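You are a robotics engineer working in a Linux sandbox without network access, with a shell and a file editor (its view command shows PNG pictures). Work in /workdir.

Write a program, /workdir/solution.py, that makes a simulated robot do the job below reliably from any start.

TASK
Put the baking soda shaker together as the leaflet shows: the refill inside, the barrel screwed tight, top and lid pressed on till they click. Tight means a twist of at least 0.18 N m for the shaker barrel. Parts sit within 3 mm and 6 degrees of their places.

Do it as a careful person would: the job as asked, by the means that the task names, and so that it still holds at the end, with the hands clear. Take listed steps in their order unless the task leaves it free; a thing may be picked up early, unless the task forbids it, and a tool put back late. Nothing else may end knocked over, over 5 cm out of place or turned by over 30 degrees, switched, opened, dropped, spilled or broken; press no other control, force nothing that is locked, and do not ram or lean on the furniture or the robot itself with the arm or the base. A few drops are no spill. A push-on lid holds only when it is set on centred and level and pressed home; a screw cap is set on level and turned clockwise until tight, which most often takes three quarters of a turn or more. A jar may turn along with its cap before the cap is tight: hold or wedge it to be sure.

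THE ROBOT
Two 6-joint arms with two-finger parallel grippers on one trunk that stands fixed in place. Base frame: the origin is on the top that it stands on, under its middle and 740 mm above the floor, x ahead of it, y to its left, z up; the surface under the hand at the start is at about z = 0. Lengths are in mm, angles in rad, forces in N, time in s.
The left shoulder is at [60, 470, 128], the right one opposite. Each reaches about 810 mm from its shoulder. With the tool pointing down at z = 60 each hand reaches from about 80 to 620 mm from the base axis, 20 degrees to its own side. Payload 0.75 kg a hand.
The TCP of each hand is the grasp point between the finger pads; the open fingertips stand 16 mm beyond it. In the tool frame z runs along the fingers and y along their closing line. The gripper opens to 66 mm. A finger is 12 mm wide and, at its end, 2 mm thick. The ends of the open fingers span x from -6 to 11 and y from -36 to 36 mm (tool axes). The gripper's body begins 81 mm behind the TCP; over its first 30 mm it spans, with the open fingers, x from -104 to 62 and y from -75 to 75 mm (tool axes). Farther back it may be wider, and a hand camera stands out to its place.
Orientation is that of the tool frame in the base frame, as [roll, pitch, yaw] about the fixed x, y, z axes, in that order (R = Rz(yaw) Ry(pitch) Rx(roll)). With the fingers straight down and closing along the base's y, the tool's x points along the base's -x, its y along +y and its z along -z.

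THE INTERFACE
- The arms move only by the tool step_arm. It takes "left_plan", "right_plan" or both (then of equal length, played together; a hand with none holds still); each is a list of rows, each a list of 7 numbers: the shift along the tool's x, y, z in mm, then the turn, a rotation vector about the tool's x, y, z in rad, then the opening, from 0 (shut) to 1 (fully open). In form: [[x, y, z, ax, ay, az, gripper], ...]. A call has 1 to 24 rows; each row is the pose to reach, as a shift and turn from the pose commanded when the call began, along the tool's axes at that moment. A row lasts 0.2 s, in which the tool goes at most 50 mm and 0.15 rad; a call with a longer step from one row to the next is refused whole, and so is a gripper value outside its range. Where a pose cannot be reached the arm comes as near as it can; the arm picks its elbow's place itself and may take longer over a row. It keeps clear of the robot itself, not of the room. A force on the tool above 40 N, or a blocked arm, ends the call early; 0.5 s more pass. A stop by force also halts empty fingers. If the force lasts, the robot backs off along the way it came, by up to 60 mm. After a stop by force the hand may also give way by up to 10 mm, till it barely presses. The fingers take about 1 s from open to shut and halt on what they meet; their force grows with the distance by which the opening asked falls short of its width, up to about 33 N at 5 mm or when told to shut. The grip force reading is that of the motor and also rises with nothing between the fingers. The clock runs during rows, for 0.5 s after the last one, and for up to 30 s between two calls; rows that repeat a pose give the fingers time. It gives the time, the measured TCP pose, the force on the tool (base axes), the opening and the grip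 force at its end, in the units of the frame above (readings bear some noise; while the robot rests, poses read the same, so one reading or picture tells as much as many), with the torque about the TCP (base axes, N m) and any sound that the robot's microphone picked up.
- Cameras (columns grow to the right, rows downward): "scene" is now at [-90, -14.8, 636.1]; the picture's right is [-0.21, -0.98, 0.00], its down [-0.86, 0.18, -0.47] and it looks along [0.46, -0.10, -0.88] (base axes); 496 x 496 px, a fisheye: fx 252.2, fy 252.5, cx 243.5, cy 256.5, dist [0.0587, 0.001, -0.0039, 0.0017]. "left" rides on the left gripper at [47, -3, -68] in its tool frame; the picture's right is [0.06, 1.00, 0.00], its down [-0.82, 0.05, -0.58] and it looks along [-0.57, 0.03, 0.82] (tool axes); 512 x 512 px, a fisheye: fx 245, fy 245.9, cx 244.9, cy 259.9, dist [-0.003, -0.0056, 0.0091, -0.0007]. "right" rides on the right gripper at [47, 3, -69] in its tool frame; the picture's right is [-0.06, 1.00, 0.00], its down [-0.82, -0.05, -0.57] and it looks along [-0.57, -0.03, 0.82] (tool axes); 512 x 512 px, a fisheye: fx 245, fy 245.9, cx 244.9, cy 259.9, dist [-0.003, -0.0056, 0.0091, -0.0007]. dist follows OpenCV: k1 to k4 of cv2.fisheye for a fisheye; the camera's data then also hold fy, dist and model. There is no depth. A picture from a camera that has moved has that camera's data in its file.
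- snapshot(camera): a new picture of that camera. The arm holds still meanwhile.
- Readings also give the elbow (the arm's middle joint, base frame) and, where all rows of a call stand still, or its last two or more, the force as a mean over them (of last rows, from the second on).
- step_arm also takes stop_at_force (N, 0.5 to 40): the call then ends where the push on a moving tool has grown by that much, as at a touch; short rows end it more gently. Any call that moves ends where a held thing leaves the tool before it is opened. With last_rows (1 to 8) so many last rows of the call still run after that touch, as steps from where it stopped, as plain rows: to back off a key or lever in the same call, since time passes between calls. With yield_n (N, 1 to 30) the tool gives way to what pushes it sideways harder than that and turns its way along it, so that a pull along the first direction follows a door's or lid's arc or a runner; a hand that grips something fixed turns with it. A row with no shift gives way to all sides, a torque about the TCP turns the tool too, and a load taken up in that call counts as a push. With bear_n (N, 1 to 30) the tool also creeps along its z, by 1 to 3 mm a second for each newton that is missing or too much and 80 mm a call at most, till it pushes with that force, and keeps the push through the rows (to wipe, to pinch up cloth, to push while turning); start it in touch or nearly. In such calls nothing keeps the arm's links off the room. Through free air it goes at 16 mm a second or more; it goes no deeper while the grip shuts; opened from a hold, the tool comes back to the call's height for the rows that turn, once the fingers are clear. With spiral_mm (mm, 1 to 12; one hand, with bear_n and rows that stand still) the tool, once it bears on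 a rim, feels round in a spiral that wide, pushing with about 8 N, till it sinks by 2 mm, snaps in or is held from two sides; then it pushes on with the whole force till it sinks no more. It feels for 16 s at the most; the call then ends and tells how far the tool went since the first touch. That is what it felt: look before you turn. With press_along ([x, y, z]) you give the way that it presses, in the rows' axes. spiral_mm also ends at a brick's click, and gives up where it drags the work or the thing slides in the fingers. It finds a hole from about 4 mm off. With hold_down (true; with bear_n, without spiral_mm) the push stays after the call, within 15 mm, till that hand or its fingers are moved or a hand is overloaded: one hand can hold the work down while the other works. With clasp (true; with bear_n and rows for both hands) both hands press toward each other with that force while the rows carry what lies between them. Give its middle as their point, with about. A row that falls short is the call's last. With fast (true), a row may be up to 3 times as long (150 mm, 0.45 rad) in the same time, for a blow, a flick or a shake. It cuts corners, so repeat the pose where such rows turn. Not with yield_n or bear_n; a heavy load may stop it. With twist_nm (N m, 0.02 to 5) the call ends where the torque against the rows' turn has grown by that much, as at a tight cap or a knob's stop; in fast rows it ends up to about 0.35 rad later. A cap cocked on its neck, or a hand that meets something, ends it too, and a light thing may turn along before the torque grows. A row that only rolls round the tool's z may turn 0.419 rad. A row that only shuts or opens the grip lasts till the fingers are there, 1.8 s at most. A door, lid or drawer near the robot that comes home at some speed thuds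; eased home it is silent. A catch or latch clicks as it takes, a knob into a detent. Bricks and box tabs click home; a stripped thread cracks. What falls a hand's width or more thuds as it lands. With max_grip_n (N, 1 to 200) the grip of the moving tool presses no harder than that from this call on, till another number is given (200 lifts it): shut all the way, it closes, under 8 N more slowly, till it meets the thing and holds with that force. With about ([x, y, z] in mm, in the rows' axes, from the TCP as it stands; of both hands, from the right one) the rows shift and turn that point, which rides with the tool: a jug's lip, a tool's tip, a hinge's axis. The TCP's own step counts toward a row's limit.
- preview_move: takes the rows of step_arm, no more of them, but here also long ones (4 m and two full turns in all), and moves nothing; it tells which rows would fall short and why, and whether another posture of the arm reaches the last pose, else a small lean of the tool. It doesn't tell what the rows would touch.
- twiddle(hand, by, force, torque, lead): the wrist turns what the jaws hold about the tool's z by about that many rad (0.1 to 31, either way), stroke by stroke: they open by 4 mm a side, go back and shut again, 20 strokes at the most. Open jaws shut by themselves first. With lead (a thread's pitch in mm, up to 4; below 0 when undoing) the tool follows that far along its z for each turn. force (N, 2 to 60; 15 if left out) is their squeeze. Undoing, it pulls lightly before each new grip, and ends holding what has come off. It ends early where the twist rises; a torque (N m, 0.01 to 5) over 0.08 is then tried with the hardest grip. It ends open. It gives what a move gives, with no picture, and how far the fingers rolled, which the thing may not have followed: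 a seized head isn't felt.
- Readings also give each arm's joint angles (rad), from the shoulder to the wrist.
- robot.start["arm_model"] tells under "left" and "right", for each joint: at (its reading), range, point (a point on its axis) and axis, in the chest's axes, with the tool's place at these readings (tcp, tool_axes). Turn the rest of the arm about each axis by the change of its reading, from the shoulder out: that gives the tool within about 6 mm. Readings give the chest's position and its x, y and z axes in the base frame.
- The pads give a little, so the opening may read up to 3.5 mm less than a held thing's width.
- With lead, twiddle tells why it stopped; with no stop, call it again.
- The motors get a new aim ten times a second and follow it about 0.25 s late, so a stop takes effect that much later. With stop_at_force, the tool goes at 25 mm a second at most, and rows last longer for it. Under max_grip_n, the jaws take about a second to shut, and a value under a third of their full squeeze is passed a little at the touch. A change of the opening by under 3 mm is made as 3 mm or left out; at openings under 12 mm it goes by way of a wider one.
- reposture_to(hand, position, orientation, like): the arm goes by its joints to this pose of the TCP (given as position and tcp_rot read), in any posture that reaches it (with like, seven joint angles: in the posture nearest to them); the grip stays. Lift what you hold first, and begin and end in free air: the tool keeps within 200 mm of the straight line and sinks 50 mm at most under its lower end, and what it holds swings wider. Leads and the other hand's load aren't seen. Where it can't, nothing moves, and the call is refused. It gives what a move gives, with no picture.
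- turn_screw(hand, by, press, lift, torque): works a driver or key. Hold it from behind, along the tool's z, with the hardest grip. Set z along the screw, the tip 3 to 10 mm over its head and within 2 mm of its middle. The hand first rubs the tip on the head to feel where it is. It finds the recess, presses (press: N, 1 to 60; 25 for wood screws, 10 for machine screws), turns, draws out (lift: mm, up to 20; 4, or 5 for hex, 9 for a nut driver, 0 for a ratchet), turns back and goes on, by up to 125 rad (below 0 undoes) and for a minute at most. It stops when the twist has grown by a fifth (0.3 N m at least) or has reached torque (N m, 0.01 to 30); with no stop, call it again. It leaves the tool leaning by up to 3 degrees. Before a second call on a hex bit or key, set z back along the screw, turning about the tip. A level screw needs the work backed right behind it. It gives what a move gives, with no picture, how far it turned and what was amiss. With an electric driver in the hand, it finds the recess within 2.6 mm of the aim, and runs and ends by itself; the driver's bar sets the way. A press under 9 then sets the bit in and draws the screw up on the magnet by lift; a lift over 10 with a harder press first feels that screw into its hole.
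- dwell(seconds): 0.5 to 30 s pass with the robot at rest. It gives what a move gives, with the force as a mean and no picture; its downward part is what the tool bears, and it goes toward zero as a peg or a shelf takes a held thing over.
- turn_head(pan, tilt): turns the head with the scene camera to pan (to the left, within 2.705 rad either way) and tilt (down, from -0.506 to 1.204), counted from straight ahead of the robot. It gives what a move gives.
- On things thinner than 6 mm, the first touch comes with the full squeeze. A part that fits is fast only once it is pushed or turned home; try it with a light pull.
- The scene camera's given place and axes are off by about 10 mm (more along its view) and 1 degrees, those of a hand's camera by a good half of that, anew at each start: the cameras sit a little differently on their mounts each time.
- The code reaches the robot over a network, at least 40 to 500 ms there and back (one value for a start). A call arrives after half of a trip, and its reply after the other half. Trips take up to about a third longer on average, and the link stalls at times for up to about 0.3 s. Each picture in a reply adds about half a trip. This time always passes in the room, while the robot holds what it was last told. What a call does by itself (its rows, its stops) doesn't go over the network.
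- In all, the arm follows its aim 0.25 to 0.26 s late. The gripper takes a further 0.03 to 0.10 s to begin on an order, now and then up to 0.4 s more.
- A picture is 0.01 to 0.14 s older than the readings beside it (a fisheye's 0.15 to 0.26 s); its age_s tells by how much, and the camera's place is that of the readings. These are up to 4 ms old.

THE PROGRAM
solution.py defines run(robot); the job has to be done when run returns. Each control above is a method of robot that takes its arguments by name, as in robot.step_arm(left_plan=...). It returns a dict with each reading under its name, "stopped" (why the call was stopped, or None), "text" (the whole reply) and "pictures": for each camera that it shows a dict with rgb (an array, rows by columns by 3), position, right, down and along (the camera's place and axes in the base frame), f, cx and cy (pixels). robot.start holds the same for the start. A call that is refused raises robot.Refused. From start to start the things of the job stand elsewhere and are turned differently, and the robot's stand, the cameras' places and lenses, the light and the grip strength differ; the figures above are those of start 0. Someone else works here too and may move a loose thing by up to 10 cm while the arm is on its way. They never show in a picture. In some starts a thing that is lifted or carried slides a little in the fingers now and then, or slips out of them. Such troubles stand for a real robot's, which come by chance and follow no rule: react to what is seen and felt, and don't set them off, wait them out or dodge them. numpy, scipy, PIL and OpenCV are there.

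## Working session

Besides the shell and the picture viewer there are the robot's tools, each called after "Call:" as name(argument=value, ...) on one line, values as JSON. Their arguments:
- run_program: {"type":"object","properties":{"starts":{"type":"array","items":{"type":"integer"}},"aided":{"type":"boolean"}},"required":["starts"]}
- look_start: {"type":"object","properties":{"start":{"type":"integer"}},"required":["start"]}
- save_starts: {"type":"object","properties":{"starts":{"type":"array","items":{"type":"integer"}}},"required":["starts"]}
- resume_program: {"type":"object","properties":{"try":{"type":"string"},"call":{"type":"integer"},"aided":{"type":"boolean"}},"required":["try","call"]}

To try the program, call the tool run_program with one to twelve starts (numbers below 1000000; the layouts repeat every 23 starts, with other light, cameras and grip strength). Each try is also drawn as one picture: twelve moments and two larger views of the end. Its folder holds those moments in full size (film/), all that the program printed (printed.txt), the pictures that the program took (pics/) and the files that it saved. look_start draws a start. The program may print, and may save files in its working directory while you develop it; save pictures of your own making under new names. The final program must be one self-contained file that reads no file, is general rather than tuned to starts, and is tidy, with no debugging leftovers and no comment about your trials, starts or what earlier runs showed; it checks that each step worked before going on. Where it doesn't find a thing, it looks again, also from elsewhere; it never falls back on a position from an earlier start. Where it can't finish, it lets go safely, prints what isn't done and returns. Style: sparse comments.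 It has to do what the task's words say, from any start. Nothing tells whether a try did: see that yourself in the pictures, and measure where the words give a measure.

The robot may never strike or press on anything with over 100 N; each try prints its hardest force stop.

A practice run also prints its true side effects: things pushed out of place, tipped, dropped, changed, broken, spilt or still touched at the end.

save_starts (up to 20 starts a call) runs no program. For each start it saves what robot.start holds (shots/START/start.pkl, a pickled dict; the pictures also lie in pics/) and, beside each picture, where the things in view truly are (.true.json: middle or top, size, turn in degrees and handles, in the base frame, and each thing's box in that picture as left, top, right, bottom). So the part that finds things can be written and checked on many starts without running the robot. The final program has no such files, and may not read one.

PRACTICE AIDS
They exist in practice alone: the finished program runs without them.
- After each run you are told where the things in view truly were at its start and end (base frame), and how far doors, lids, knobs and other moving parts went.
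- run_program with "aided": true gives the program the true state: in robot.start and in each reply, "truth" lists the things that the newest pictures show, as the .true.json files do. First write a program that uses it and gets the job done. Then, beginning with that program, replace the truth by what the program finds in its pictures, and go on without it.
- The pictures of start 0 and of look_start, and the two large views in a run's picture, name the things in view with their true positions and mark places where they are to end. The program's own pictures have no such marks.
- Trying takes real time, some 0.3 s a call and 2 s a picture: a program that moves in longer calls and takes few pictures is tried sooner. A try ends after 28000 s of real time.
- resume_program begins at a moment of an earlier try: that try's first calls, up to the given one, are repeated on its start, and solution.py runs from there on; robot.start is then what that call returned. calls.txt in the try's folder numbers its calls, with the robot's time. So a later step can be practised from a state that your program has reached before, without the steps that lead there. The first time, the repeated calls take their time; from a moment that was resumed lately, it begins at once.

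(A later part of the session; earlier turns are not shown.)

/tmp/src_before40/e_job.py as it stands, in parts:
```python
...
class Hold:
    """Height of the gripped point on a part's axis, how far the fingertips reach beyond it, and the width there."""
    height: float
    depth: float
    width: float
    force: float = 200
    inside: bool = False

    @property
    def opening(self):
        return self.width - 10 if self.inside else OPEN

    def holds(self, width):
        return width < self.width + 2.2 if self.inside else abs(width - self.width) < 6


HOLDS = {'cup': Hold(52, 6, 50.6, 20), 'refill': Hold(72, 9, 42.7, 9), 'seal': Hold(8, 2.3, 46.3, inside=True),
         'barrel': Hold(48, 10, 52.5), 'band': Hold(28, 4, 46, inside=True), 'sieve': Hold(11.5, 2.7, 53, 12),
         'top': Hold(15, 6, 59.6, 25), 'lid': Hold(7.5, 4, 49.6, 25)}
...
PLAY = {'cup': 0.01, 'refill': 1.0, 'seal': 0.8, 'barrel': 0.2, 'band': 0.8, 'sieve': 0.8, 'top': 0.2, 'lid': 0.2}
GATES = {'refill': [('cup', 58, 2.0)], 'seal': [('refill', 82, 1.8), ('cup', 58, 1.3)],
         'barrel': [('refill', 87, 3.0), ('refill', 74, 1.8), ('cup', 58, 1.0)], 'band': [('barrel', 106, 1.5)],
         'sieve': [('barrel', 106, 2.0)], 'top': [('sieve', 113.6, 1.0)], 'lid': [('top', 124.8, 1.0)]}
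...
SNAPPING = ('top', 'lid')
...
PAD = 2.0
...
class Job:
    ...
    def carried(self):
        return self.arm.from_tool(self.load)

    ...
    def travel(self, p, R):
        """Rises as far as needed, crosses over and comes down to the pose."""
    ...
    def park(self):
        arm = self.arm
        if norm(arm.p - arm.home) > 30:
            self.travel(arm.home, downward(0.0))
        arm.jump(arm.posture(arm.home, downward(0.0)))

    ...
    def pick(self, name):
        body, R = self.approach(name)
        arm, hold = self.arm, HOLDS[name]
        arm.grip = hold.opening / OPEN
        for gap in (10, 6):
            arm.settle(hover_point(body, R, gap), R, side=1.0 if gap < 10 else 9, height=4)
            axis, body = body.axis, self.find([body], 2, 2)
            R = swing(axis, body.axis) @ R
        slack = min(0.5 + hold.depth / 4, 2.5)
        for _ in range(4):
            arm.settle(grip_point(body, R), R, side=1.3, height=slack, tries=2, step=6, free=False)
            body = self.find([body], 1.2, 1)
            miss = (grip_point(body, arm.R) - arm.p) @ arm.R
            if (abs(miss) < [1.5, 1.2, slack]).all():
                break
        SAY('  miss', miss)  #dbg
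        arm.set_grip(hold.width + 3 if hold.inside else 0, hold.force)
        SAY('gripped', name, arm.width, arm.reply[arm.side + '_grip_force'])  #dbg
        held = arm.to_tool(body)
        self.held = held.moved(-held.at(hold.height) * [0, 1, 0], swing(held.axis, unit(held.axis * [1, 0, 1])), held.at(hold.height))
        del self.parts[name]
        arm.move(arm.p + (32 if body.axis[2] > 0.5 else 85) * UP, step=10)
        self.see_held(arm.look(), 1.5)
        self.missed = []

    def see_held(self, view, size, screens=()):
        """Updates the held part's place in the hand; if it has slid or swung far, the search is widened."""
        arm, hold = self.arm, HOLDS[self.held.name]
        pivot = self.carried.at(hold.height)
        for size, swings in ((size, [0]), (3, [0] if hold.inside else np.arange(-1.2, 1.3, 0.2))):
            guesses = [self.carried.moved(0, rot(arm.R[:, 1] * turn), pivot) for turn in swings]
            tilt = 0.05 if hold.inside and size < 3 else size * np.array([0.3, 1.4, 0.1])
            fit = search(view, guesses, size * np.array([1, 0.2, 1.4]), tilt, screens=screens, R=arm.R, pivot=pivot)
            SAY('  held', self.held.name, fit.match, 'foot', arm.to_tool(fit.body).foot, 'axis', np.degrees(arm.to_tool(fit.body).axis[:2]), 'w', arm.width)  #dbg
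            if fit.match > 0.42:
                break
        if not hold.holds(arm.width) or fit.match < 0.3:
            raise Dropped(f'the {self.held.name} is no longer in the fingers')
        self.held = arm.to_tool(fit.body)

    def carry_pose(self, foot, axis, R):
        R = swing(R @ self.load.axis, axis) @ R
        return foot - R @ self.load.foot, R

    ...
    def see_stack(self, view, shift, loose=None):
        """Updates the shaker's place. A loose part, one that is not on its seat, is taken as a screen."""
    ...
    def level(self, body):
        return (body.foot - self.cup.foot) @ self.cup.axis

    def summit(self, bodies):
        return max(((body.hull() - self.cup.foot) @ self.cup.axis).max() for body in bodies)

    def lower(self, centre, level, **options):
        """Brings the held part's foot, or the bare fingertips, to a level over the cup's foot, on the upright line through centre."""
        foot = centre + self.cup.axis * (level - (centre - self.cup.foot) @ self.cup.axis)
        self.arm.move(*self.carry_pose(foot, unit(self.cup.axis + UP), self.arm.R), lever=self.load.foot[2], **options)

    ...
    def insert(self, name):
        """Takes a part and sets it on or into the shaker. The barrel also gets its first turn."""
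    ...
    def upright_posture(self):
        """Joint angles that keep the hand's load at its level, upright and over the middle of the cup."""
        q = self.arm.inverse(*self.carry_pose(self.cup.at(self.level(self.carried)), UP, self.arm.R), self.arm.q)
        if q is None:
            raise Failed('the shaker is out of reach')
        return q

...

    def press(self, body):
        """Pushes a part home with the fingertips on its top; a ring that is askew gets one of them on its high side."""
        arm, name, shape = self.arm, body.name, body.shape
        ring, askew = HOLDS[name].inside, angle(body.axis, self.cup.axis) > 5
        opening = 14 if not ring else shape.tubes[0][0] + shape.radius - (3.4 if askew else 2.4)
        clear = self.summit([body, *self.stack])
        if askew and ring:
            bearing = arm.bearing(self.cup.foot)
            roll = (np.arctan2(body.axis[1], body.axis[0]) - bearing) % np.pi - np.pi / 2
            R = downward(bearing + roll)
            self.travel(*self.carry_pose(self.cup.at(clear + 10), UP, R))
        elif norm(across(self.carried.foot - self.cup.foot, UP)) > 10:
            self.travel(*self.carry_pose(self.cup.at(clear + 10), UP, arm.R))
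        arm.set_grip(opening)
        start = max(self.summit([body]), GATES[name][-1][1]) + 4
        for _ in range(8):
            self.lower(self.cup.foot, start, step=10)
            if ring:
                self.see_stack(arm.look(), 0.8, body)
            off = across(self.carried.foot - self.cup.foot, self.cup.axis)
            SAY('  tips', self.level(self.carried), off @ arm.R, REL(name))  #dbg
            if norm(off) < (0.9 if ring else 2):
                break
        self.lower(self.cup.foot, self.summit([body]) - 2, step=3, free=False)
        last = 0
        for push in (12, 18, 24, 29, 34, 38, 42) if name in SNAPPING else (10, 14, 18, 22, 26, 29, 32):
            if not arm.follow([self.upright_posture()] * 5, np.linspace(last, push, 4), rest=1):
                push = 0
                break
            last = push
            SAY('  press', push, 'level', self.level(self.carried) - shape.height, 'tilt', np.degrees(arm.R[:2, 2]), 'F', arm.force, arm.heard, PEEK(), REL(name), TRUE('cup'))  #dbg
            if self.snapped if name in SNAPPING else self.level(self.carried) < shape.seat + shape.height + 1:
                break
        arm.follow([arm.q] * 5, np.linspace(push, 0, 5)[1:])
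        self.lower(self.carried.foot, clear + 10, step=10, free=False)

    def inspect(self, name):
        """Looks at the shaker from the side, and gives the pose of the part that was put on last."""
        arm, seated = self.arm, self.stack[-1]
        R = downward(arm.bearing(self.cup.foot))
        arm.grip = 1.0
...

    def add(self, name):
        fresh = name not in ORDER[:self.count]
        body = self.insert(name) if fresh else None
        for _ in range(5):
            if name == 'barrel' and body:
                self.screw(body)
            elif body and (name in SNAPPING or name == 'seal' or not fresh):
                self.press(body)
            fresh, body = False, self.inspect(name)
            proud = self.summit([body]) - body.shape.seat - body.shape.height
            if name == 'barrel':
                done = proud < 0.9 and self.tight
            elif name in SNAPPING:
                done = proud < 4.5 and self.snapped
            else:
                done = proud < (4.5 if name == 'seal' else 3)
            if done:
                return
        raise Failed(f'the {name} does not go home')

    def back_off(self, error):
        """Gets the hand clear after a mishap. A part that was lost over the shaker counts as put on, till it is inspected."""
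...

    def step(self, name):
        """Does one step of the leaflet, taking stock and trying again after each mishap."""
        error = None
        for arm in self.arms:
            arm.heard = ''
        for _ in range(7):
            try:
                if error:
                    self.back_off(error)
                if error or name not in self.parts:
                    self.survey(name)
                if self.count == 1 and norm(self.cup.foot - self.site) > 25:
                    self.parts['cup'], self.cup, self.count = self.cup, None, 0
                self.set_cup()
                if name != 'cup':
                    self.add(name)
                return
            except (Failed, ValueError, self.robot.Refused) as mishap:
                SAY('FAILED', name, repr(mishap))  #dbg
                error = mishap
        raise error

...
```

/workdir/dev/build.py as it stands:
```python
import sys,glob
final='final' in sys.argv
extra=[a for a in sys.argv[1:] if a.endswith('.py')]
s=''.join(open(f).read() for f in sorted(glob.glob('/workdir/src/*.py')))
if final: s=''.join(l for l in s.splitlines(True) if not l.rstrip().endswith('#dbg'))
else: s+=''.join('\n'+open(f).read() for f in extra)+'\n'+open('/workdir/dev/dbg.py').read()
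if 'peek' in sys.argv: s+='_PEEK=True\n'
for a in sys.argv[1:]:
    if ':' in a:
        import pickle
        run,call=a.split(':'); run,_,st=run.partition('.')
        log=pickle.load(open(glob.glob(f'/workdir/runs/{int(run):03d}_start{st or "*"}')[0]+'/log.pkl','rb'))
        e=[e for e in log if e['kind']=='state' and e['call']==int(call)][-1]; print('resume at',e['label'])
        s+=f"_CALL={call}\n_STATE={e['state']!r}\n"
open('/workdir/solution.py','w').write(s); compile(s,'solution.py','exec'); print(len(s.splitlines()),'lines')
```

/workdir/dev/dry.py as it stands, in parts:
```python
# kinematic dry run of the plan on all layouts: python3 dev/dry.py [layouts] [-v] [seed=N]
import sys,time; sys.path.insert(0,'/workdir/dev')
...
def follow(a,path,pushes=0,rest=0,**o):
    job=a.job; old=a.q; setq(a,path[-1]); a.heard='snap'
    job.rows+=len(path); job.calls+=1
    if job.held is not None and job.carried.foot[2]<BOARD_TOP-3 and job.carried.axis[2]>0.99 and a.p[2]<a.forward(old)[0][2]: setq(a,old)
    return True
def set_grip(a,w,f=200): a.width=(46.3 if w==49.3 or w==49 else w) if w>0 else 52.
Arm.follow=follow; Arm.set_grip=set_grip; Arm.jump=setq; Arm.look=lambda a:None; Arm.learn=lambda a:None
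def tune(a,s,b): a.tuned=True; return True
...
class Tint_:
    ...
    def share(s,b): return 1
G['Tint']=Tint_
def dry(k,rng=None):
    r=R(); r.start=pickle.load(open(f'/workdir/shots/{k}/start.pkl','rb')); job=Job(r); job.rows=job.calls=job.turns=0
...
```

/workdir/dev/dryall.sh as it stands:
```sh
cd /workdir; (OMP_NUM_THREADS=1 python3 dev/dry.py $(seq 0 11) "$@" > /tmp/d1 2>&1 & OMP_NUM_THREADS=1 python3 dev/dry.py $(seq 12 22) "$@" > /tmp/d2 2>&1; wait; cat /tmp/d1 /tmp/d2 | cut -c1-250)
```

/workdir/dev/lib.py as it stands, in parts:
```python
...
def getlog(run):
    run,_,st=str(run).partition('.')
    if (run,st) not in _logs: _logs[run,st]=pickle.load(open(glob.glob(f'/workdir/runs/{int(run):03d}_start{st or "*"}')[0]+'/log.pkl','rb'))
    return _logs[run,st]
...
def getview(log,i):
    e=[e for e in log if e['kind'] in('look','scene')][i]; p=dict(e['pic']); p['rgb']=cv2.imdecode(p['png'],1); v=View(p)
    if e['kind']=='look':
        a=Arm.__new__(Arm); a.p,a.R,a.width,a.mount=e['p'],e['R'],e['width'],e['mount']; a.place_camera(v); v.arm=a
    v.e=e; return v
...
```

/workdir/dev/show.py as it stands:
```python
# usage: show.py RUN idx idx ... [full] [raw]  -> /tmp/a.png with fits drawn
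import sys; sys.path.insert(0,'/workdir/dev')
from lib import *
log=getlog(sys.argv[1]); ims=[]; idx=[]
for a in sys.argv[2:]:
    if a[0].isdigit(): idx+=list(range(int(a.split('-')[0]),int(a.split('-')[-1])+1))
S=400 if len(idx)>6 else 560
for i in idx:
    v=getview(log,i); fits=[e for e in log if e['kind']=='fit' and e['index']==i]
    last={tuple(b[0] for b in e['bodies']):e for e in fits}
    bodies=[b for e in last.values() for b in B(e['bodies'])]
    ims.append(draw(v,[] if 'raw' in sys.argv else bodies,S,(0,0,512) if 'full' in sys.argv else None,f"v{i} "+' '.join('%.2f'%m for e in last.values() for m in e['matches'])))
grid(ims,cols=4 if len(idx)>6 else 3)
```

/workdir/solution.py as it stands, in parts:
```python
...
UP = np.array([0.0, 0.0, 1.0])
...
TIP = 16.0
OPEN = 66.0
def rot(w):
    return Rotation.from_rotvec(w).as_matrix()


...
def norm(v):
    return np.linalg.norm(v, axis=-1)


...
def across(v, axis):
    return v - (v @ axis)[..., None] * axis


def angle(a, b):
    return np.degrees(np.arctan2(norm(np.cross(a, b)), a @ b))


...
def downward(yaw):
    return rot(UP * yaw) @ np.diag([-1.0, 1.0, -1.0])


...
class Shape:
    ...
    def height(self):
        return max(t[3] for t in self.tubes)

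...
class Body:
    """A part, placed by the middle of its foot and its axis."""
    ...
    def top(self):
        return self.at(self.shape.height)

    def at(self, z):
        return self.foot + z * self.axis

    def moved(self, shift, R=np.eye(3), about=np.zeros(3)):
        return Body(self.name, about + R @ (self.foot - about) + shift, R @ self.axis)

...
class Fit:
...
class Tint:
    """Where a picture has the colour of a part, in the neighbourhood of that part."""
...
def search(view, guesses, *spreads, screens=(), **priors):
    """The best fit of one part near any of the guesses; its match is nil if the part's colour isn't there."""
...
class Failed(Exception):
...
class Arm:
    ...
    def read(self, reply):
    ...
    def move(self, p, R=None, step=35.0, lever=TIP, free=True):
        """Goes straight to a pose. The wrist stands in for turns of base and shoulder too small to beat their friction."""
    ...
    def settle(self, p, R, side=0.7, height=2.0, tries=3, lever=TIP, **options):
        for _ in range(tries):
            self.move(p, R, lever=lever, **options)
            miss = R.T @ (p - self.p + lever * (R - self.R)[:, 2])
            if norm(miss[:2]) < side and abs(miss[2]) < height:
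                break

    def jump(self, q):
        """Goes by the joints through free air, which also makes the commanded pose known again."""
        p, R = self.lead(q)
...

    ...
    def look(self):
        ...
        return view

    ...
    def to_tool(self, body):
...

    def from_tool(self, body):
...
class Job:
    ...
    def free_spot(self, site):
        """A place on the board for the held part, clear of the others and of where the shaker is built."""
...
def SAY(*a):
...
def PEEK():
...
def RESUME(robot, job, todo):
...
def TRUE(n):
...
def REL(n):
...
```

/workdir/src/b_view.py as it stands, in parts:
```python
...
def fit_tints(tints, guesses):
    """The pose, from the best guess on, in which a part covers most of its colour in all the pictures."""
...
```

View /tmp/a.png

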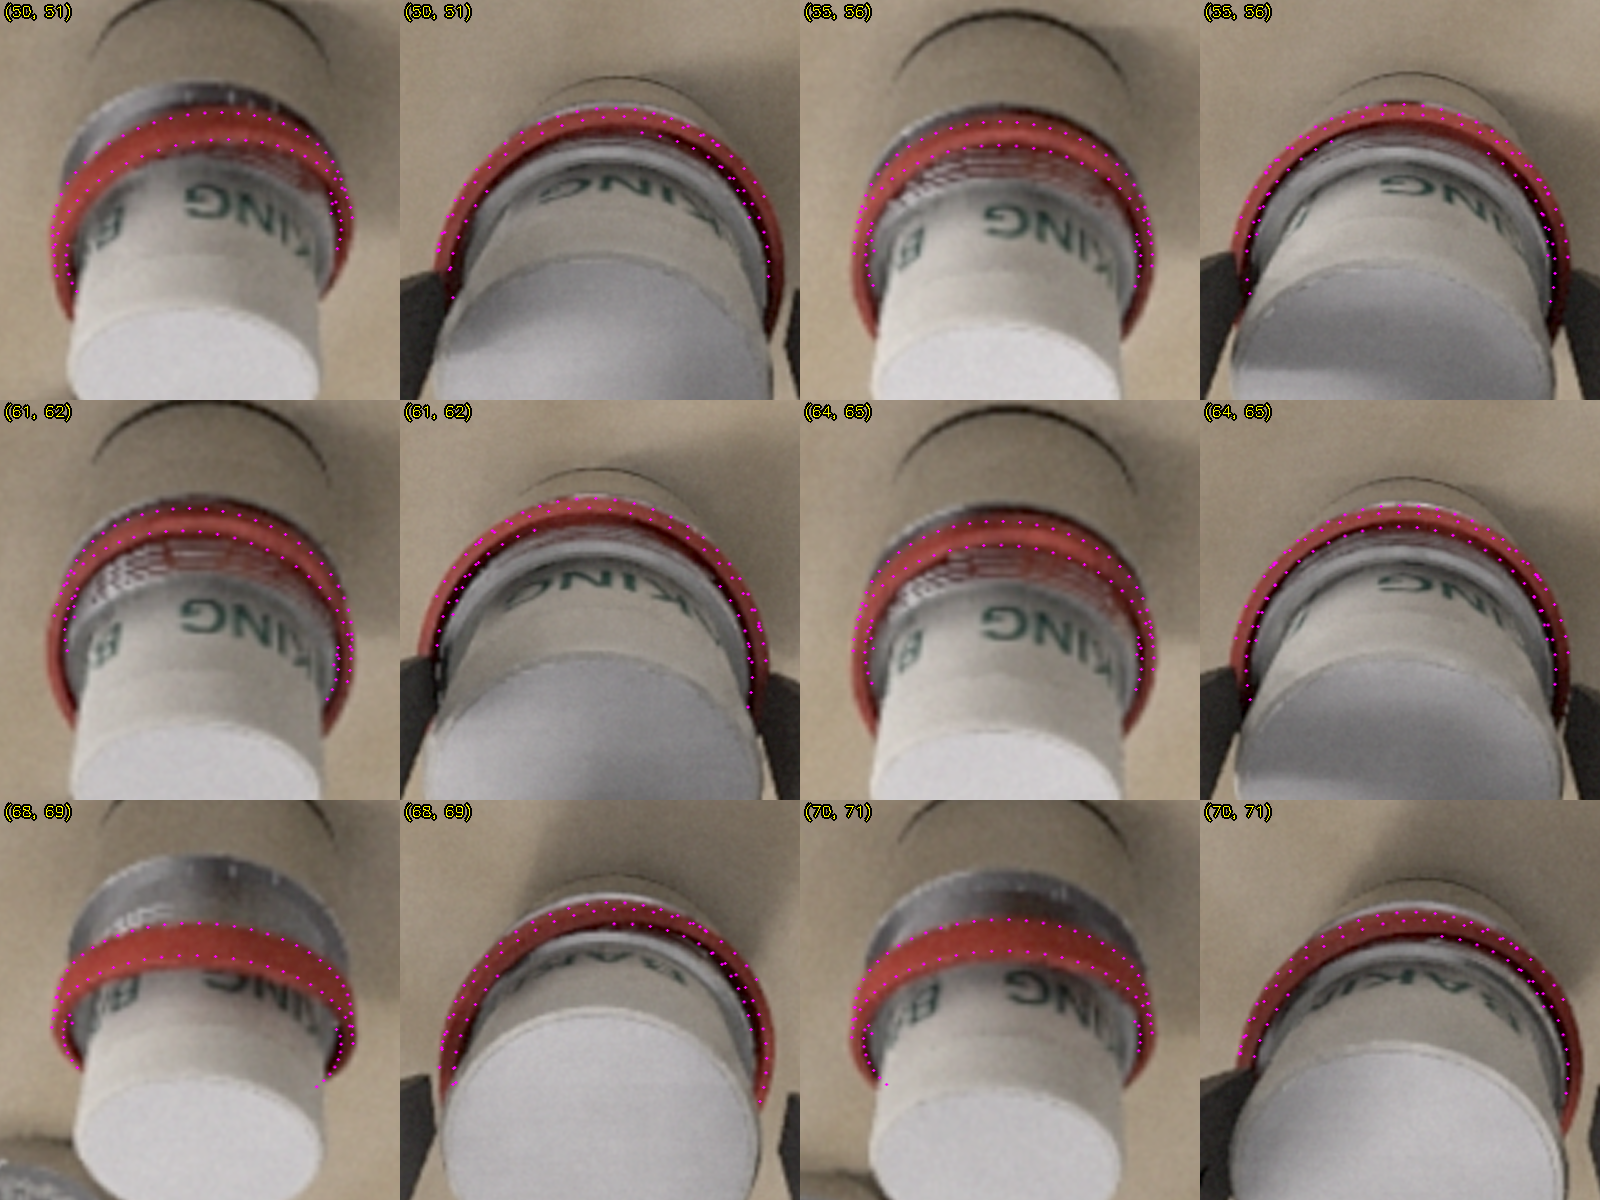

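```bash
cd /workdir; python3 - <<'E'
p='src/e_job.py'; s=open(p).read()
def rep(a,b):
    global s
    assert s.count(a)==1,(s.count(a),a); s=s.replace(a,b)
rep("""    def holds(self, width):""","""    @property
    def closing(self):
        return self.width + 3 if self.inside else 0

    def holds(self, width):""")
rep("Hold(8, 2.3, 46.3, inside=True)","Hold(8, 2.8, 45.9, inside=True)")
rep("('cup', 58, 1.3)]","('cup', 58, 0.8)]")
rep("""        arm.set_grip(hold.width + 3 if hold.inside else 0, hold.force)
""","""        arm.set_grip(hold.closing, hold.force)
        # The fingers widen toward the hand, so their opening tells how deep they are in the seal.
        for _ in range(2 if name == 'seal' else 0):
            shallow = min(arm.width - hold.width, 2)
            if abs(shallow) > 1.1:
                SAY('  regrip', arm.width)  #dbg
                arm.set_grip(hold.opening)
                arm.settle(arm.p + shallow * R[:, 2], R, side=1.3, height=0.6, free=False)
                arm.set_grip(hold.closing)
""")
rep("""        if not hold.holds(arm.width) or fit.match < 0.3:
""","""        if fit.match < 0.3 or not (hold.holds(arm.width) or hold.inside and fit.match > 0.42):
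""")
old=s[s.index("    def press(self, body):"):s.index("    def add(self, name):")]
new='''    def press(self, body):
        """Pushes a part home with the fingertips on its top. A ring that is askew gets one of them on its high side."""
        arm, name, shape = self.arm, body.name, body.shape
        ring, askew = HOLDS[name].inside, angle(body.axis, self.cup.axis) > 5
        mouth, clear = GATES[name][-1][1], self.summit([body, *self.stack])
        opening, floor = 14, shape.seat + shape.height
        if ring:
            opening = shape.tubes[0][0] + shape.radius - (3.4 if askew else 2.4)
        if ring and askew:
            if self.summit([body]) > mouth + 3:
                opening, floor = opening - 2.5, mouth + 0.5
            bearing = arm.bearing(self.cup.foot)
            roll = (np.arctan2(body.axis[1], body.axis[0]) - bearing) % np.pi - np.pi / 2
            self.travel(*self.carry_pose(self.cup.at(clear + 10), UP, downward(bearing + roll)))
        elif norm(across(self.carried.foot - self.cup.foot, UP)) > 10:
            self.travel(*self.carry_pose(self.cup.at(clear + 10), UP, arm.R))
        arm.set_grip(opening)
        for _ in range(8):
            self.lower(self.cup.foot, max(self.summit([body]), mouth) + 4, step=10)
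            if ring:
                self.see_stack(arm.look(), 0.8, body)
            off = across(self.carried.foot - self.cup.foot, self.cup.axis)
            SAY('  tips', self.level(self.carried), 'opening', arm.width, off @ arm.R, REL(name))  #dbg
            if norm(off) < (0.9 if ring else 2):
                break
        self.lower(self.cup.foot, self.summit([body]) - 2, step=3, free=False)
        last = 0
        for push in (12, 18, 24, 29, 34, 38, 42) if name in SNAPPING else (10, 14, 18, 22, 26, 29, 32):
            if not arm.follow([self.upright_posture()] * 5, np.linspace(last, push, 4), rest=1):
                push = 0
                break
            last = push
            SAY('  press', push, 'level', self.level(self.carried) - shape.height, 'tilt', np.degrees(arm.R[:2, 2]), 'F', arm.force, arm.heard, PEEK(), REL(name), TRUE('cup'))  #dbg
            if self.snapped if name in SNAPPING else self.level(self.carried) < floor + 1:
                break
        arm.follow([arm.q] * 5, np.linspace(push, 0, 5)[1:])
        if ring:
            arm.set_grip(OPEN)
        self.lower(self.carried.foot, clear + 10, step=10, free=False)

    def side_view(self, roll):
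        arm = self.arm
        R = downward(arm.bearing(self.cup.foot) + roll * arm.sign)
        arm.grip = 1.0
        self.travel(self.cup.at(self.summit(self.stack) + 8 + TIP) + 75 * R[:, 0], R)
        view = arm.look()
        self.see_stack(view, 3)
        return view

    def see_seal(self):
        """Finds the seal by its colour. It takes two sides to tell its tilt from its height."""
        tints = []
        for roll in (1.6, 0):
            view = self.side_view(roll)
            *below, seated = self.stack
            tints.append(Tint(view, seated.moved(8 * UP), below))
            tints[-1].eye = view.eye - seated.top
        leans = [np.eye(3)] + [rot(0.2 * rot(UP * turn)[:, 0]) for turn in np.arange(8) * np.pi / 4]
        body = fit_tints(tints, [Body('seal', rise * UP, lean @ UP) for rise in range(-8, 11, 2) for lean in leans])
        return Fit([body.moved(seated.top)], min(tint.share(body) for tint in tints) - 0.25, 0)

    def inspect(self, name):
        """Looks at the shaker from the side, and gives the pose of the part that was put on last."""
        if name == 'seal':
            fit = self.see_seal()
        else:
            view = self.side_view(0)
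            *below, seated = self.stack
            rises = np.arange(0, GATES[name][-1][1] - seated.shape.seat + 1, 6)
            fit = search(view, [seated.moved(rise * seated.axis) for rise in rises], 2, 2, screens=below)
        SAY('INSPECT', name, fit.match, 'level', self.level(fit.body), 'ang', angle(fit.body.axis, self.cup.axis), 'dir', np.degrees(np.arctan2(fit.body.axis[1], fit.body.axis[0])), 'off', norm(across(fit.body.foot - self.cup.foot, self.cup.axis)), REL(name), TRUE('cup'))  #dbg
        if fit.match < 0.38 or norm(across(fit.body.middle - self.cup.foot, self.cup.axis)) > 4:
            self.count -= 1
            raise Failed(f'the {name} is not on the shaker')
        return fit.body

'''
s=s.replace(old,new); open(p,'w').write(s)
p='dev/dry.py'; s=open(p).read()
rep("G['Tint']=Tint_","G['Tint']=Tint_\nG['fit_tints']=lambda t,g:g[0]")
rep("Arm.look=lambda a:None","Arm.look=lambda a:type('V',(),dict(eye=a.p))")
rep("(46.3 if w==49.3 or w==49 else w)","(45.9 if w==48.9 or w==49 else w)")
open(p,'w').write(s)
E
cat > dev/x87.py <<'E'
def run(robot):
    job, todo = RESUME(robot, Job(robot), [])
    job.held = None; job.count = 3
    for arm in job.arms:
        arm.read(robot.start); arm.aim = arm.reading
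    job.arm.jump(job.arm.q)
    job.add('seal')
    job.park()
E
python3 dev/build.py dev/x87.py peek 39.87:146 && sed -i 's/^_CALL=146/_CALL=208/' solution.py; bash dev/dryall.sh
```

```text
resume at holding seal
1683 lines
0 ok site [210.  -1.] picks 9 rows 1309 tight [] leans [] [] 11s
1 ok site [250.   1.] picks 10 rows 1308 tight [] leans [('lid', '17.2')] [] 11s
2 ok site [210.  -0.] picks 9 rows 1211 tight [] leans [] [] 9s
3 ok site [200.  10.] picks 8 rows 1131 tight [] leans [] [] 9s
4 ok site [200.  -0.] picks 8 rows 1126 tight [] leans [] [] 9s
5 ok site [250.  -0.] picks 10 rows 1299 tight [] leans [('refill', '54.4')] [] 11s
6 ok site [210.  -0.] picks 9 rows 1243 tight [] leans [] [] 11s
7 ok site [210.   1.] picks 10 rows 1366 tight [] leans [('band', '17.2')] [] 10s
8 ok site [290.   0.] picks 8 rows 1121 tight [] leans [] [] 9s
9 ok site [210.   1.] picks 10 rows 1298 tight [(5.2, 'barrel')] leans [] [] 11s
10 ok site [270.   1.] picks 8 rows 1168 tight [] leans [] [] 10s
11 ok site [210.  30.] picks 8 rows 1153 tight [] leans [] [] 9s
12 ok site [290.  -0.] picks 10 rows 1284 tight [] leans [('refill', '54.4')] [] 11s
13 ok site [240.  -1.] picks 9 rows 1264 tight [] leans [] [] 12s
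14 ok site [210.  20.] picks 9 rows 1309 tight [] leans [] [] 10s
15 ok site [230.   0.] picks 9 rows 1226 tight [] leans [] [] 10s
16 ok site [210.   1.] picks 9 rows 1290 tight [] leans [] [] 9s
17 ok site [260.  -0.] picks 9 rows 1234 tight [] leans [('sieve', '17.2')] [] 10s
18 ok site [270.  -0.] picks 9 rows 1177 tight [] leans [] [] 10s
19 ok site [230.  -1.] picks 9 rows 1233 tight [] leans [] [] 10s
20 ok site [290.  -0.] picks 10 rows 1303 tight [(9.4, 'refill')] leans [('refill', '63.0')] [] 10s
21 ok site [210.  -1.] picks 9 rows 1249 tight [] leans [] [] 10s
22 ok site [210. -10.] picks 9 rows 1303 tight [] leans [] [] 11s
```

Call:
resume_program(try="039_start87", call=208, aided=true)

```text
start 87: the program ran to its end; ended at 415 s after 62 calls; force stops 0; side effects: none; picture: runs/040_start87/film.png
truly, at the start (base frame, mm): shaker cup middle [222.0, 163.0, 38.0], turned 91.0 degrees; baking soda refill middle [168.0, 19.0, 50.0], turned 116.0 degrees; shaker seal middle [313.0, 143.0, 13.0], turned 119.0 degrees; grip band middle [284.0, -58.0, 23.0], turned 113.0 degrees; lump sieve middle [302.0, -148.0, 17.0], turned 133.0 degrees; shaker barrel middle [146.0, 246.0, 36.0], turned -86.0 degrees; sprinkler top middle [304.0, -329.0, 25.0], turned -77.0 degrees; shaker lid middle [53.0, -125.0, 6.0], turned 11.0 degrees; shaker board middle [360.0, 38.0, 5.0], turned -91.0 degrees; shaker leaflet middle [677.0, 30.0, 133.0], turned -90.0 degrees
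truly, at the end (base frame, mm): shaker cup middle [268.0, -6.0, 38.0], turned 83.0 degrees; baking soda refill middle [268.0, -6.0, 55.0], turned -131.0 degrees; shaker seal middle [267.0, -6.0, 53.0], turned -148.0 degrees; grip band middle [217.0, -225.0, 23.0], turned 106.0 degrees; lump sieve middle [302.0, -148.0, 17.0], turned 133.0 degrees; shaker barrel middle [146.0, 246.0, 36.0], turned -86.0 degrees; sprinkler top middle [304.0, -329.0, 25.0], turned -77.0 degrees; shaker lid middle [53.0, -125.0, 6.0], turned 11.0 degrees
real 93 cpu 8
```

```bash
cd /workdir; grep -v "travel" runs/040_start87/say.txt | cut -c1-170
```

```text
[212 326s v0]   stack 0.57 moved [-0.2  1.7  0.4] cup [266.6  -5.7   8.6] [1.  0.7] side [0.  0.9 0.5]
[215 332s v1]   stack 0.6 moved [-1.9 -0.3  0.2] cup [267.5  -6.2   8.8] [ 0.6 -0.7] side [0.  0.3 0.7]
[215 332s v1] INSPECT seal 0.67 level 47.55 ang 15.6 dir 83.57 off 0.66 R(0,1,50.0 t16) T(268,-6,38 t0 y84)
[221 342s v2]   stack 0.55 moved [0.9 0.1 0.8] cup [266.4  -5.9   8.2] [ 0.7 -0.8] side [0.  0.1]
[221 342s v2]   tips 67.63 opening 50.0 [-0.3  1.2 -0. ] R(0,1,50.0 t16)
[223 344s v3]   stack 0.56 moved [-0.4  0.2  0.3] cup [268.3  -6.2   8.7] [-0.6 -0.4] side [0.  0.7]
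[223 344s v3]   tips 66.53 opening 50.0 [ 0.1  0.8 -0. ] R(0,1,50.0 t16)
[226 348s v3]   press 10 level 58.09 tilt [0.  0.1] F [-4.8 11.6  2.6]   R(0,1,50.0 t16) T(268,-6,38 t0 y84)
[228 350s v3]   press 14 level 57.82 tilt [-0.2 -0. ] F [-5.  11.5  7.3]   R(0,1,50.0 t16) T(268,-6,38 t0 y84)
[230 352s v3]   press 18 level 54.32 tilt [-0.1 -0. ] F [ 2.2 -5.7  9.1]   R(0,0,48.0 t12) T(268,-6,38 t0 y84)
[232 354s v3]   press 22 level 50.53 tilt [-0.2  0.1] F [ 0.3 -1.1 14. ]   R(-1,1,47.0 t7) T(268,-6,38 t0 y83)
[239 364s v4]   stack 0.59 moved [0.6 1.3 0.5] cup [267.3  -5.7   8.5] [-0.7  0.1] side [0.  0.9 0.7]
[242 371s v5]   stack 0.58 moved [0.3 0.5 0.6] cup [267.1  -5.9   8.4] [-0.2  0.7] side [0.  1.1 0.6]
[242 371s v5] INSPECT seal 0.66 level 46.03 ang 7.02 dir 90.0 off 0.72 R(-1,1,47.0 t7) T(268,-6,38 t0 y83)
[248 381s v6]   stack 0.54 moved [-0.6 -0.4 -0.4] cup [268.   -5.4   9.4] [-0.6 -0.1] side [0. 1.]
[248 381s v6]   tips 58.91 opening 53.0 [0.4 0.3 0. ] R(-1,1,47.0 t7)
[251 385s v6]   press 10 level 48.29 tilt [-0.  0.] F [-1.1  4.   5.9]   R(-1,0,46.0 t5) T(268,-6,38 t0 y83)
[253 387s v6]   press 14 level 44.19 tilt [-0.2  0.4] F [-1.   2.9  5.1]   R(-1,1,44.0 t4) T(268,-6,38 t0 y83)
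[255 390s v6]   press 18 level 42.0 tilt [-0.1  0.2] F [ 1.7 -4.3 12.8]   R(-1,0,42.0 t0) T(268,-6,38 t0 y83)
[257 392s v6]   press 22 level 40.18 tilt [-0.1  0.4] F [ 1.4 -3.5 17.4]   R(-1,0,40.0 t1) T(268,-6,38 t0 y83)
[264 402s v7]   stack 0.58 moved [ 0.6  0.3 -0.2] cup [266.5  -5.6   9.2] [0.2 0.1] side [0.  0.7 1. ]
[267 408s v8]   stack 0.64 moved [0.1 0.2 0.7] cup [267.8  -5.9   8.4] [-0.8  0.5] side [0.  0.8 1.4]
[267 408s v8] INSPECT seal 0.67 level 40.01 ang 3.35 dir -45.06 off 0.76 R(-1,0,40.0 t0) T(268,-6,38 t0 y83)
```

```bash
cd /workdir; cat > dev/x83.py <<'E'
def run(robot):
    job, todo = RESUME(robot, Job(robot), [])
    held = job.held
    job.held = None
    for arm in job.arms:
        arm.read(robot.start); arm.aim = arm.reading
    arm = job.arm
    arm.grip = 1.0
    arm.jump(arm.q)
    def tell(s):
        arm.look(); PEEK(); SAY(s, arm.p, arm.width, arm.force, TRUE('seal'))
    tell('start')
    job.held = held
    spot = job.free_spot(job.cup.foot)
    job.held = None
    R = downward(arm.bearing(spot))
    job.travel(spot + 50 * UP, R); tell('over')
    arm.set_grip(30); tell('closed 30')
    arm.set_grip(0); tell('closed 0')
    arm.set_grip(40); tell('open 40')
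    arm.move(spot + (TIP + 6) * UP, R, step=5, free=False); tell('down 6')
    arm.move(spot + (TIP + 1) * UP, R, step=3, free=False); tell('down 1')
    arm.set_grip(20); tell('closed 20')
    arm.move(spot + 50 * UP, R, step=10); tell('up')
E
python3 dev/build.py dev/x83.py peek 39.83:173 && sed -i 's/^_CALL=173/_CALL=179/' solution.py
```

```text
resume at holding seal
1699 lines
```

Call:
resume_program(try="039_start83", call=179, aided=true)

```text
start 83: the program ran to its end; ended at 253 s after 28 calls; force stops 0; side effects: none; picture: runs/041_start83/film.png
truly, at the start (base frame, mm): shaker cup middle [140.0, -233.0, 34.0], turned 19.0 degrees; baking soda refill middle [303.0, 105.0, 50.0], turned 51.0 degrees; shaker seal middle [306.0, 300.0, 13.0], turned 27.0 degrees; grip band middle [275.0, -363.0, 23.0], turned -64.0 degrees; lump sieve middle [190.0, 50.0, 17.0], turned 137.0 degrees; shaker barrel middle [150.0, 143.0, 35.0], turned -4.0 degrees; sprinkler top middle [249.0, -243.0, 25.0], turned -105.0 degrees; shaker lid middle [252.0, -104.0, 15.0], turned -154.0 degrees; shaker board middle [370.0, 30.0, 5.0], turned -90.0 degrees; shaker leaflet middle [680.0, 47.0, 133.0], turned -90.0 degrees
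truly, at the end (base frame, mm): shaker cup middle [210.0, 10.0, 38.0], turned 89.0 degrees; baking soda refill middle [210.0, 10.0, 55.0], turned 139.0 degrees; shaker seal middle [334.0, 126.0, 13.0], turned 10.0 degrees; grip band middle [275.0, -363.0, 23.0], turned -64.0 degrees; lump sieve middle [244.0, 202.0, 17.0], turned -173.0 degrees; shaker barrel middle [150.0, 143.0, 35.0], turned -4.0 degrees; sprinkler top middle [249.0, -243.0, 25.0], turned -105.0 degrees; shaker lid middle [252.0, -104.0, 15.0], turned -154.0 degrees; shaker board middle [370.0, 30.0, 5.0], turned -90.0 degrees; shaker leaflet middle [680.0, 47.0, 133.0], turned -90.0 degrees
real 29 cpu 1
```

```bash
cd /workdir; cat runs/041_start83/say.txt | cut -c1-170; python3 dev/show.py 41 0-8 full raw
```

```text
[182 234s v0] start [257.1  37.1 127.8] 65.5 [-1.8  3.1 -1.3] T(255,26,105 t11 y90)
[182 234s v0] travel left [335. 115.  59.] room 34.0 z 127.81 17
[186 240s v1] over [338.  116.3  60.3] 65.5 [-3.1  4.2 -2.5] T(326,117,39 t10 y7)
[189 242s v2] closed 30 [338.  116.   60.7] 29.5 [-1.8  2.1 -3.3] T(340,129,39 t11 y8)
[192 243s v3] closed 0 [337.8 115.7  61.1] 0.0 [-0.1  1.7 -0.8] T(352,139,39 t12 y9)
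[195 245s v4] open 40 [337.9 115.5  61.4] 40.1 [-1.3  1.7 -2.7] T(337,125,39 t12 y9)
[198 247s v5] down 6 [333.8 115.3  33.1] 40.1 [-0.1 -1.8  7.6] T(333,125,17 t9 y10)
[201 249s v6] down 1 [333.4 114.1  31.7] 39.1 [-0.9  1.3 16.6] T(332,123,22 t18 y8)
[204 251s v7] closed 20 [328.8 110.9  31.5] 20.6 [-4.1  1.8 13.6] T(334,125,13 t1 y10)
[207 252s v8] up [335.4 116.7  59. ] 20.4 [-0.1 -1.2 -5.8] T(334,126,13 t0 y10)
```

View /tmp/a.png

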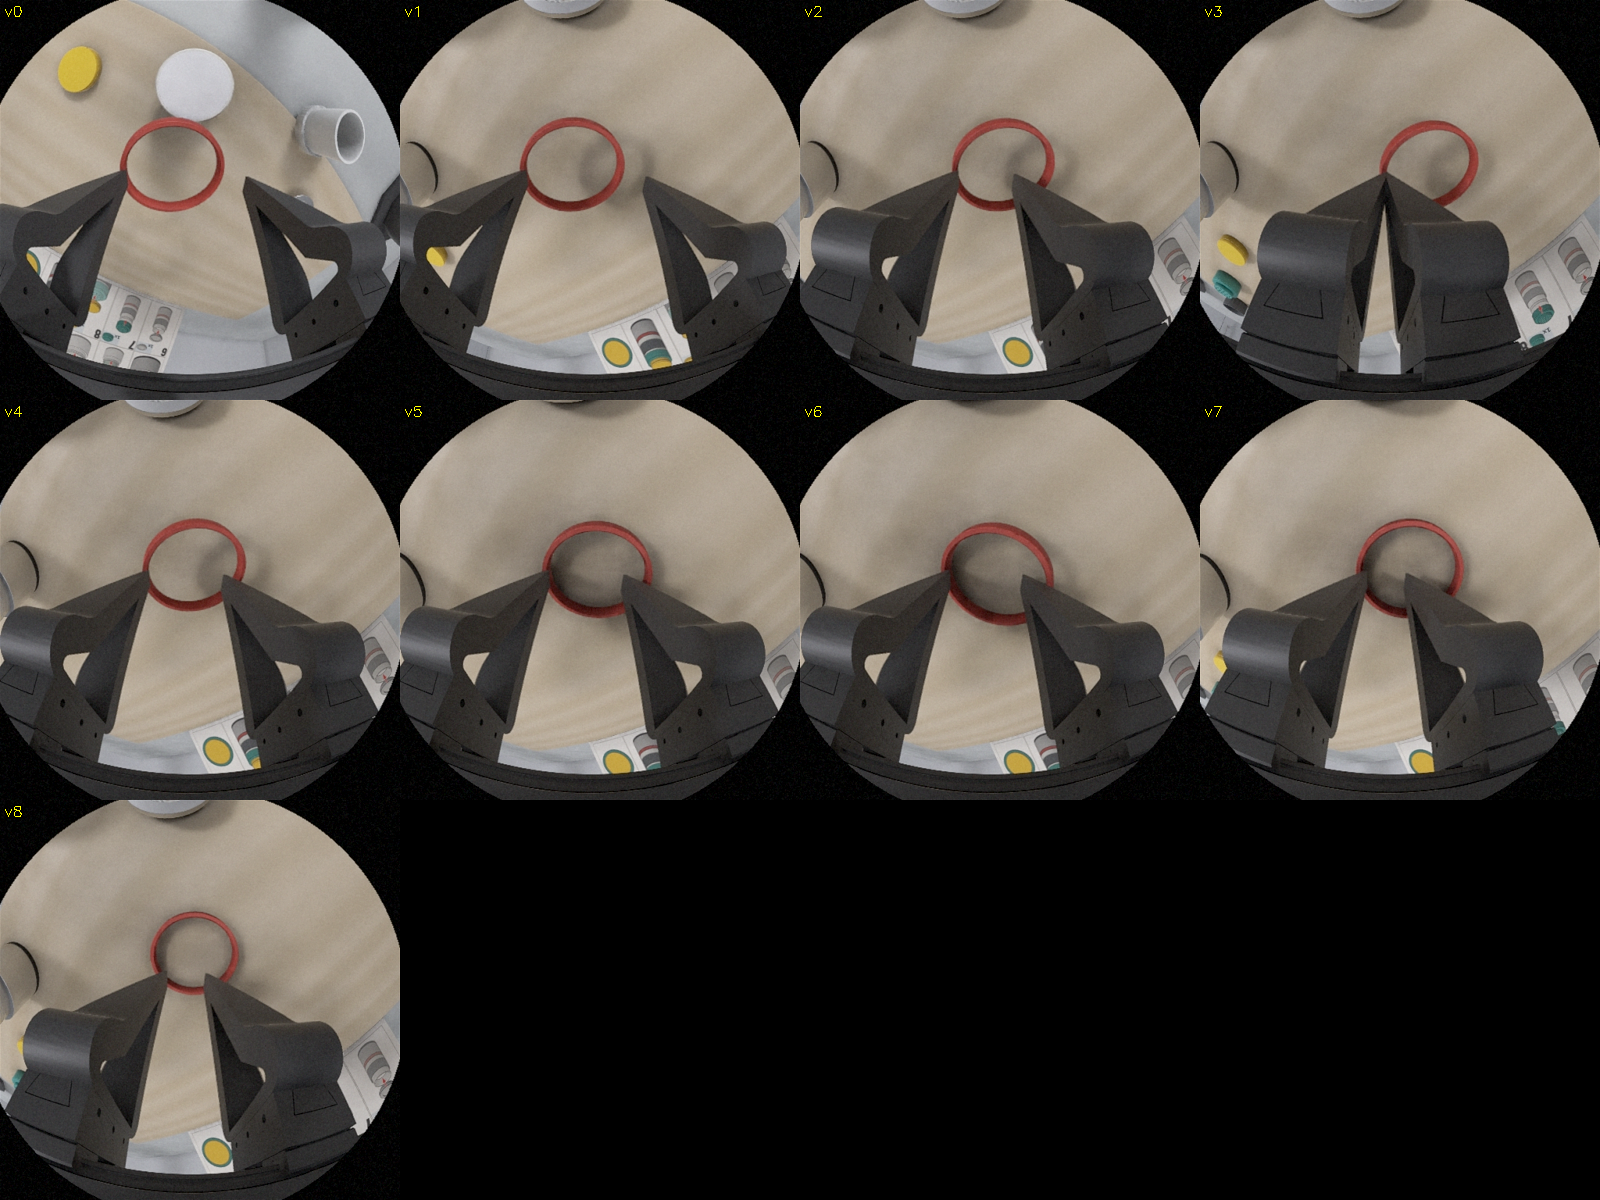

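```bash
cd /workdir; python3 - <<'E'
p='src/e_job.py'; s=open(p).read()
def rep(a,b):
    global s
    assert s.count(a)==1,(s.count(a),a); s=s.replace(a,b)
rep("""        if fit.match < 0.3 or not (hold.holds(arm.width) or hold.inside and fit.match > 0.42):
""","""        if not hold.holds(arm.width) or fit.match < 0.3:
""")
rep('''    def step(self, name):''','''    def wipe_off(self, name):
        """A ring that clings to one of the open fingers is pressed on the board, and the finger is drawn off it."""
        arm, hold = self.arm, HOLDS[name]
        reach = TIP - hold.depth + hold.height
        rings = [Body(name, np.array([PAD, side * (OPEN - hold.width) / 2, reach]), -UP) for side in (1, -1)]
        match = search(arm.look(), [arm.from_tool(ring) for ring in rings], 2, 5).match
        SAY('  cling', match)  #dbg
        if match > 0.42:
            spot = self.free_spot(self.cup.foot) + reach * UP
            R = downward(arm.bearing(spot))
            self.travel(spot + 30 * UP, R)
            arm.set_grip(hold.opening + 4)
            arm.move(spot - 5 * UP, R, step=4, free=False)
            arm.set_grip(hold.opening - 16)
            arm.move(spot + 30 * UP, R, step=10)
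            arm.set_grip(OPEN)

    def step(self, name):''')
rep("""                    self.back_off(error)
                if error or name not in self.parts:""","""                    self.back_off(error)
                    if HOLDS[name].inside and self.count and not self.held:
                        self.wipe_off(name)
                if error or name not in self.parts:""")
open(p,'w').write(s)
E
cat > /tmp/t.py <<'E'
import sys; sys.path.insert(0,'/workdir/dev')
from lib import *
for run,idx in (('41',[0,1,8]),('39.83',[48,49,50,57]),('39.87',[50,55,66,39,40])):
  log=getlog(run)
  for i in idx:
    v=getview(log,i); arm=v.arm
    for name in ('seal','band'):
        hold=HOLDS[name]; reach=TIP-hold.depth+hold.height
        rings=[Body(name,np.array([PAD,side*(OPEN-hold.width)/2,reach]),-UP) for side in (1,-1)]
        f=search(v,[arm.from_tool(r) for r in rings],2,5); print(run,i,name,'w',arm.width,round(f.match,2),arm.to_tool(f.body).foot,np.degrees(arm.to_tool(f.body).axis[:2]))
E
OMP_NUM_THREADS=1 python3 /tmp/t.py
cat > dev/x83.py <<'E'
def run(robot):
    job, todo = RESUME(robot, Job(robot), [])
    job.held = None
    for arm in job.arms:
        arm.read(robot.start); arm.aim = arm.reading
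    arm = job.arm
    arm.grip = 1.0
    arm.jump(arm.q)
    job.wipe_off('seal')
    job.step('seal')
    job.park()
E
python3 dev/build.py dev/x83.py 39.83:173 && sed -i 's/^_CALL=173/_CALL=179/' solution.py
```

```text
41 0 seal w 65.5 0.52 [ 5.5 -9.4 27.7] [-9.9  5. ]
41 0 band w 65.5 0.28 [  2.9 -11.8  39.2] [3.5 4.4]
41 1 seal w 65.5 0.46 [ 6.7 -8.4 24.9] [-10.6   1. ]
41 1 band w 65.5 0.29 [  2.8 -11.9  39.6] [2.6 5.7]
41 8 seal w 20.4 0.0 [ 4.5  8.4 24.5] [0.2 4.6]
41 8 band w 20.4 0.38 [ 5.3  6.7 43.3] [-2.1  2.8]
39.83 48 seal w 66.0 0.0 [ 5.   7.3 25.8] [ 2.  -1.4]
39.83 48 band w 66.0 0.36 [ 4.2  5.9 45.9] [-2.5  3.4]
39.83 49 seal w 36.0 0.0 [ 1.4  7.7 25.1] [-4.3  6.4]
39.83 49 band w 36.0 0.39 [-1.6  2.3 42.5] [3.2 6.5]
39.83 50 seal w 36.0 0.42 [ 4.3 -4.3 24.9] [ -5.8 -11.3]
39.83 50 band w 36.0 0.41 [-2.9 -2.2 40.3] [ 5.9 -8.5]
39.83 57 seal w 65.5 0.0 [ 5.3 -8.6 22.5] [-3.8  5.3]
39.83 57 band w 65.5 0.3 [  4.6 -11.3  38.9] [-0.4  8. ]
39.87 50 seal w 66.0 0.0 [  1.3 -11.2  23.3] [1.6 1.6]
39.87 50 band w 66.0 0.11 [ 0.3 13.6 39.9] [ 4.4 -5.6]
39.87 55 seal w 66.0 0.0 [ 0.1  8.8 20.1] [-0.4  5.5]
39.87 55 band w 66.0 0.11 [ 1.9 14.7 39.2] [-0.  -4.1]
39.87 66 seal w 66.0 0.0 [-0.4 12.1 21. ] [6.3 1. ]
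39.87 66 band w 66.0 0.07 [  0.5 -12.9  38.4] [3.5 2.7]
39.87 39 seal w 66.0 0.0 [ 2.2 10.3 22.9] [9. 1.]
39.87 39 band w 66.0 0.33 [ 1.4 -1.7 46.4] [ 0.1 -7.4]
39.87 40 seal w 36.0 0.0 [ 2.1  8.5 23.2] [-2.8  2.7]
39.87 40 band w 36.0 0.34 [ 0.6 -1.7 38.9] [ 0.6 -9.2]
resume at holding seal
1704 lines
```

Call:
resume_program(try="039_start83", call=179, aided=true)

```text
start 83: the program ran to its end; ended at 328 s after 75 calls; force stops 0; side effects: none; picture: runs/042_start83/film.png
truly, at the start (base frame, mm): shaker cup middle [140.0, -233.0, 34.0], turned 19.0 degrees; baking soda refill middle [303.0, 105.0, 50.0], turned 51.0 degrees; shaker seal middle [306.0, 300.0, 13.0], turned 27.0 degrees; grip band middle [275.0, -363.0, 23.0], turned -64.0 degrees; lump sieve middle [190.0, 50.0, 17.0], turned 137.0 degrees; shaker barrel middle [150.0, 143.0, 35.0], turned -4.0 degrees; sprinkler top middle [249.0, -243.0, 25.0], turned -105.0 degrees; shaker lid middle [252.0, -104.0, 15.0], turned -154.0 degrees; shaker board middle [370.0, 30.0, 5.0], turned -90.0 degrees; shaker leaflet middle [680.0, 47.0, 133.0], turned -90.0 degrees
truly, at the end (base frame, mm): shaker cup middle [210.0, 11.0, 38.0], turned 90.0 degrees; baking soda refill middle [210.0, 11.0, 55.0], turned 133.0 degrees; shaker seal middle [210.0, 12.0, 53.0], turned 94.0 degrees; grip band middle [275.0, -363.0, 23.0], turned -64.0 degrees; lump sieve middle [244.0, 202.0, 17.0], turned -173.0 degrees; shaker barrel middle [150.0, 143.0, 35.0], turned -4.0 degrees; sprinkler top middle [249.0, -243.0, 25.0], turned -105.0 degrees; shaker lid middle [252.0, -104.0, 15.0], turned -154.0 degrees
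real 109 cpu 11
```

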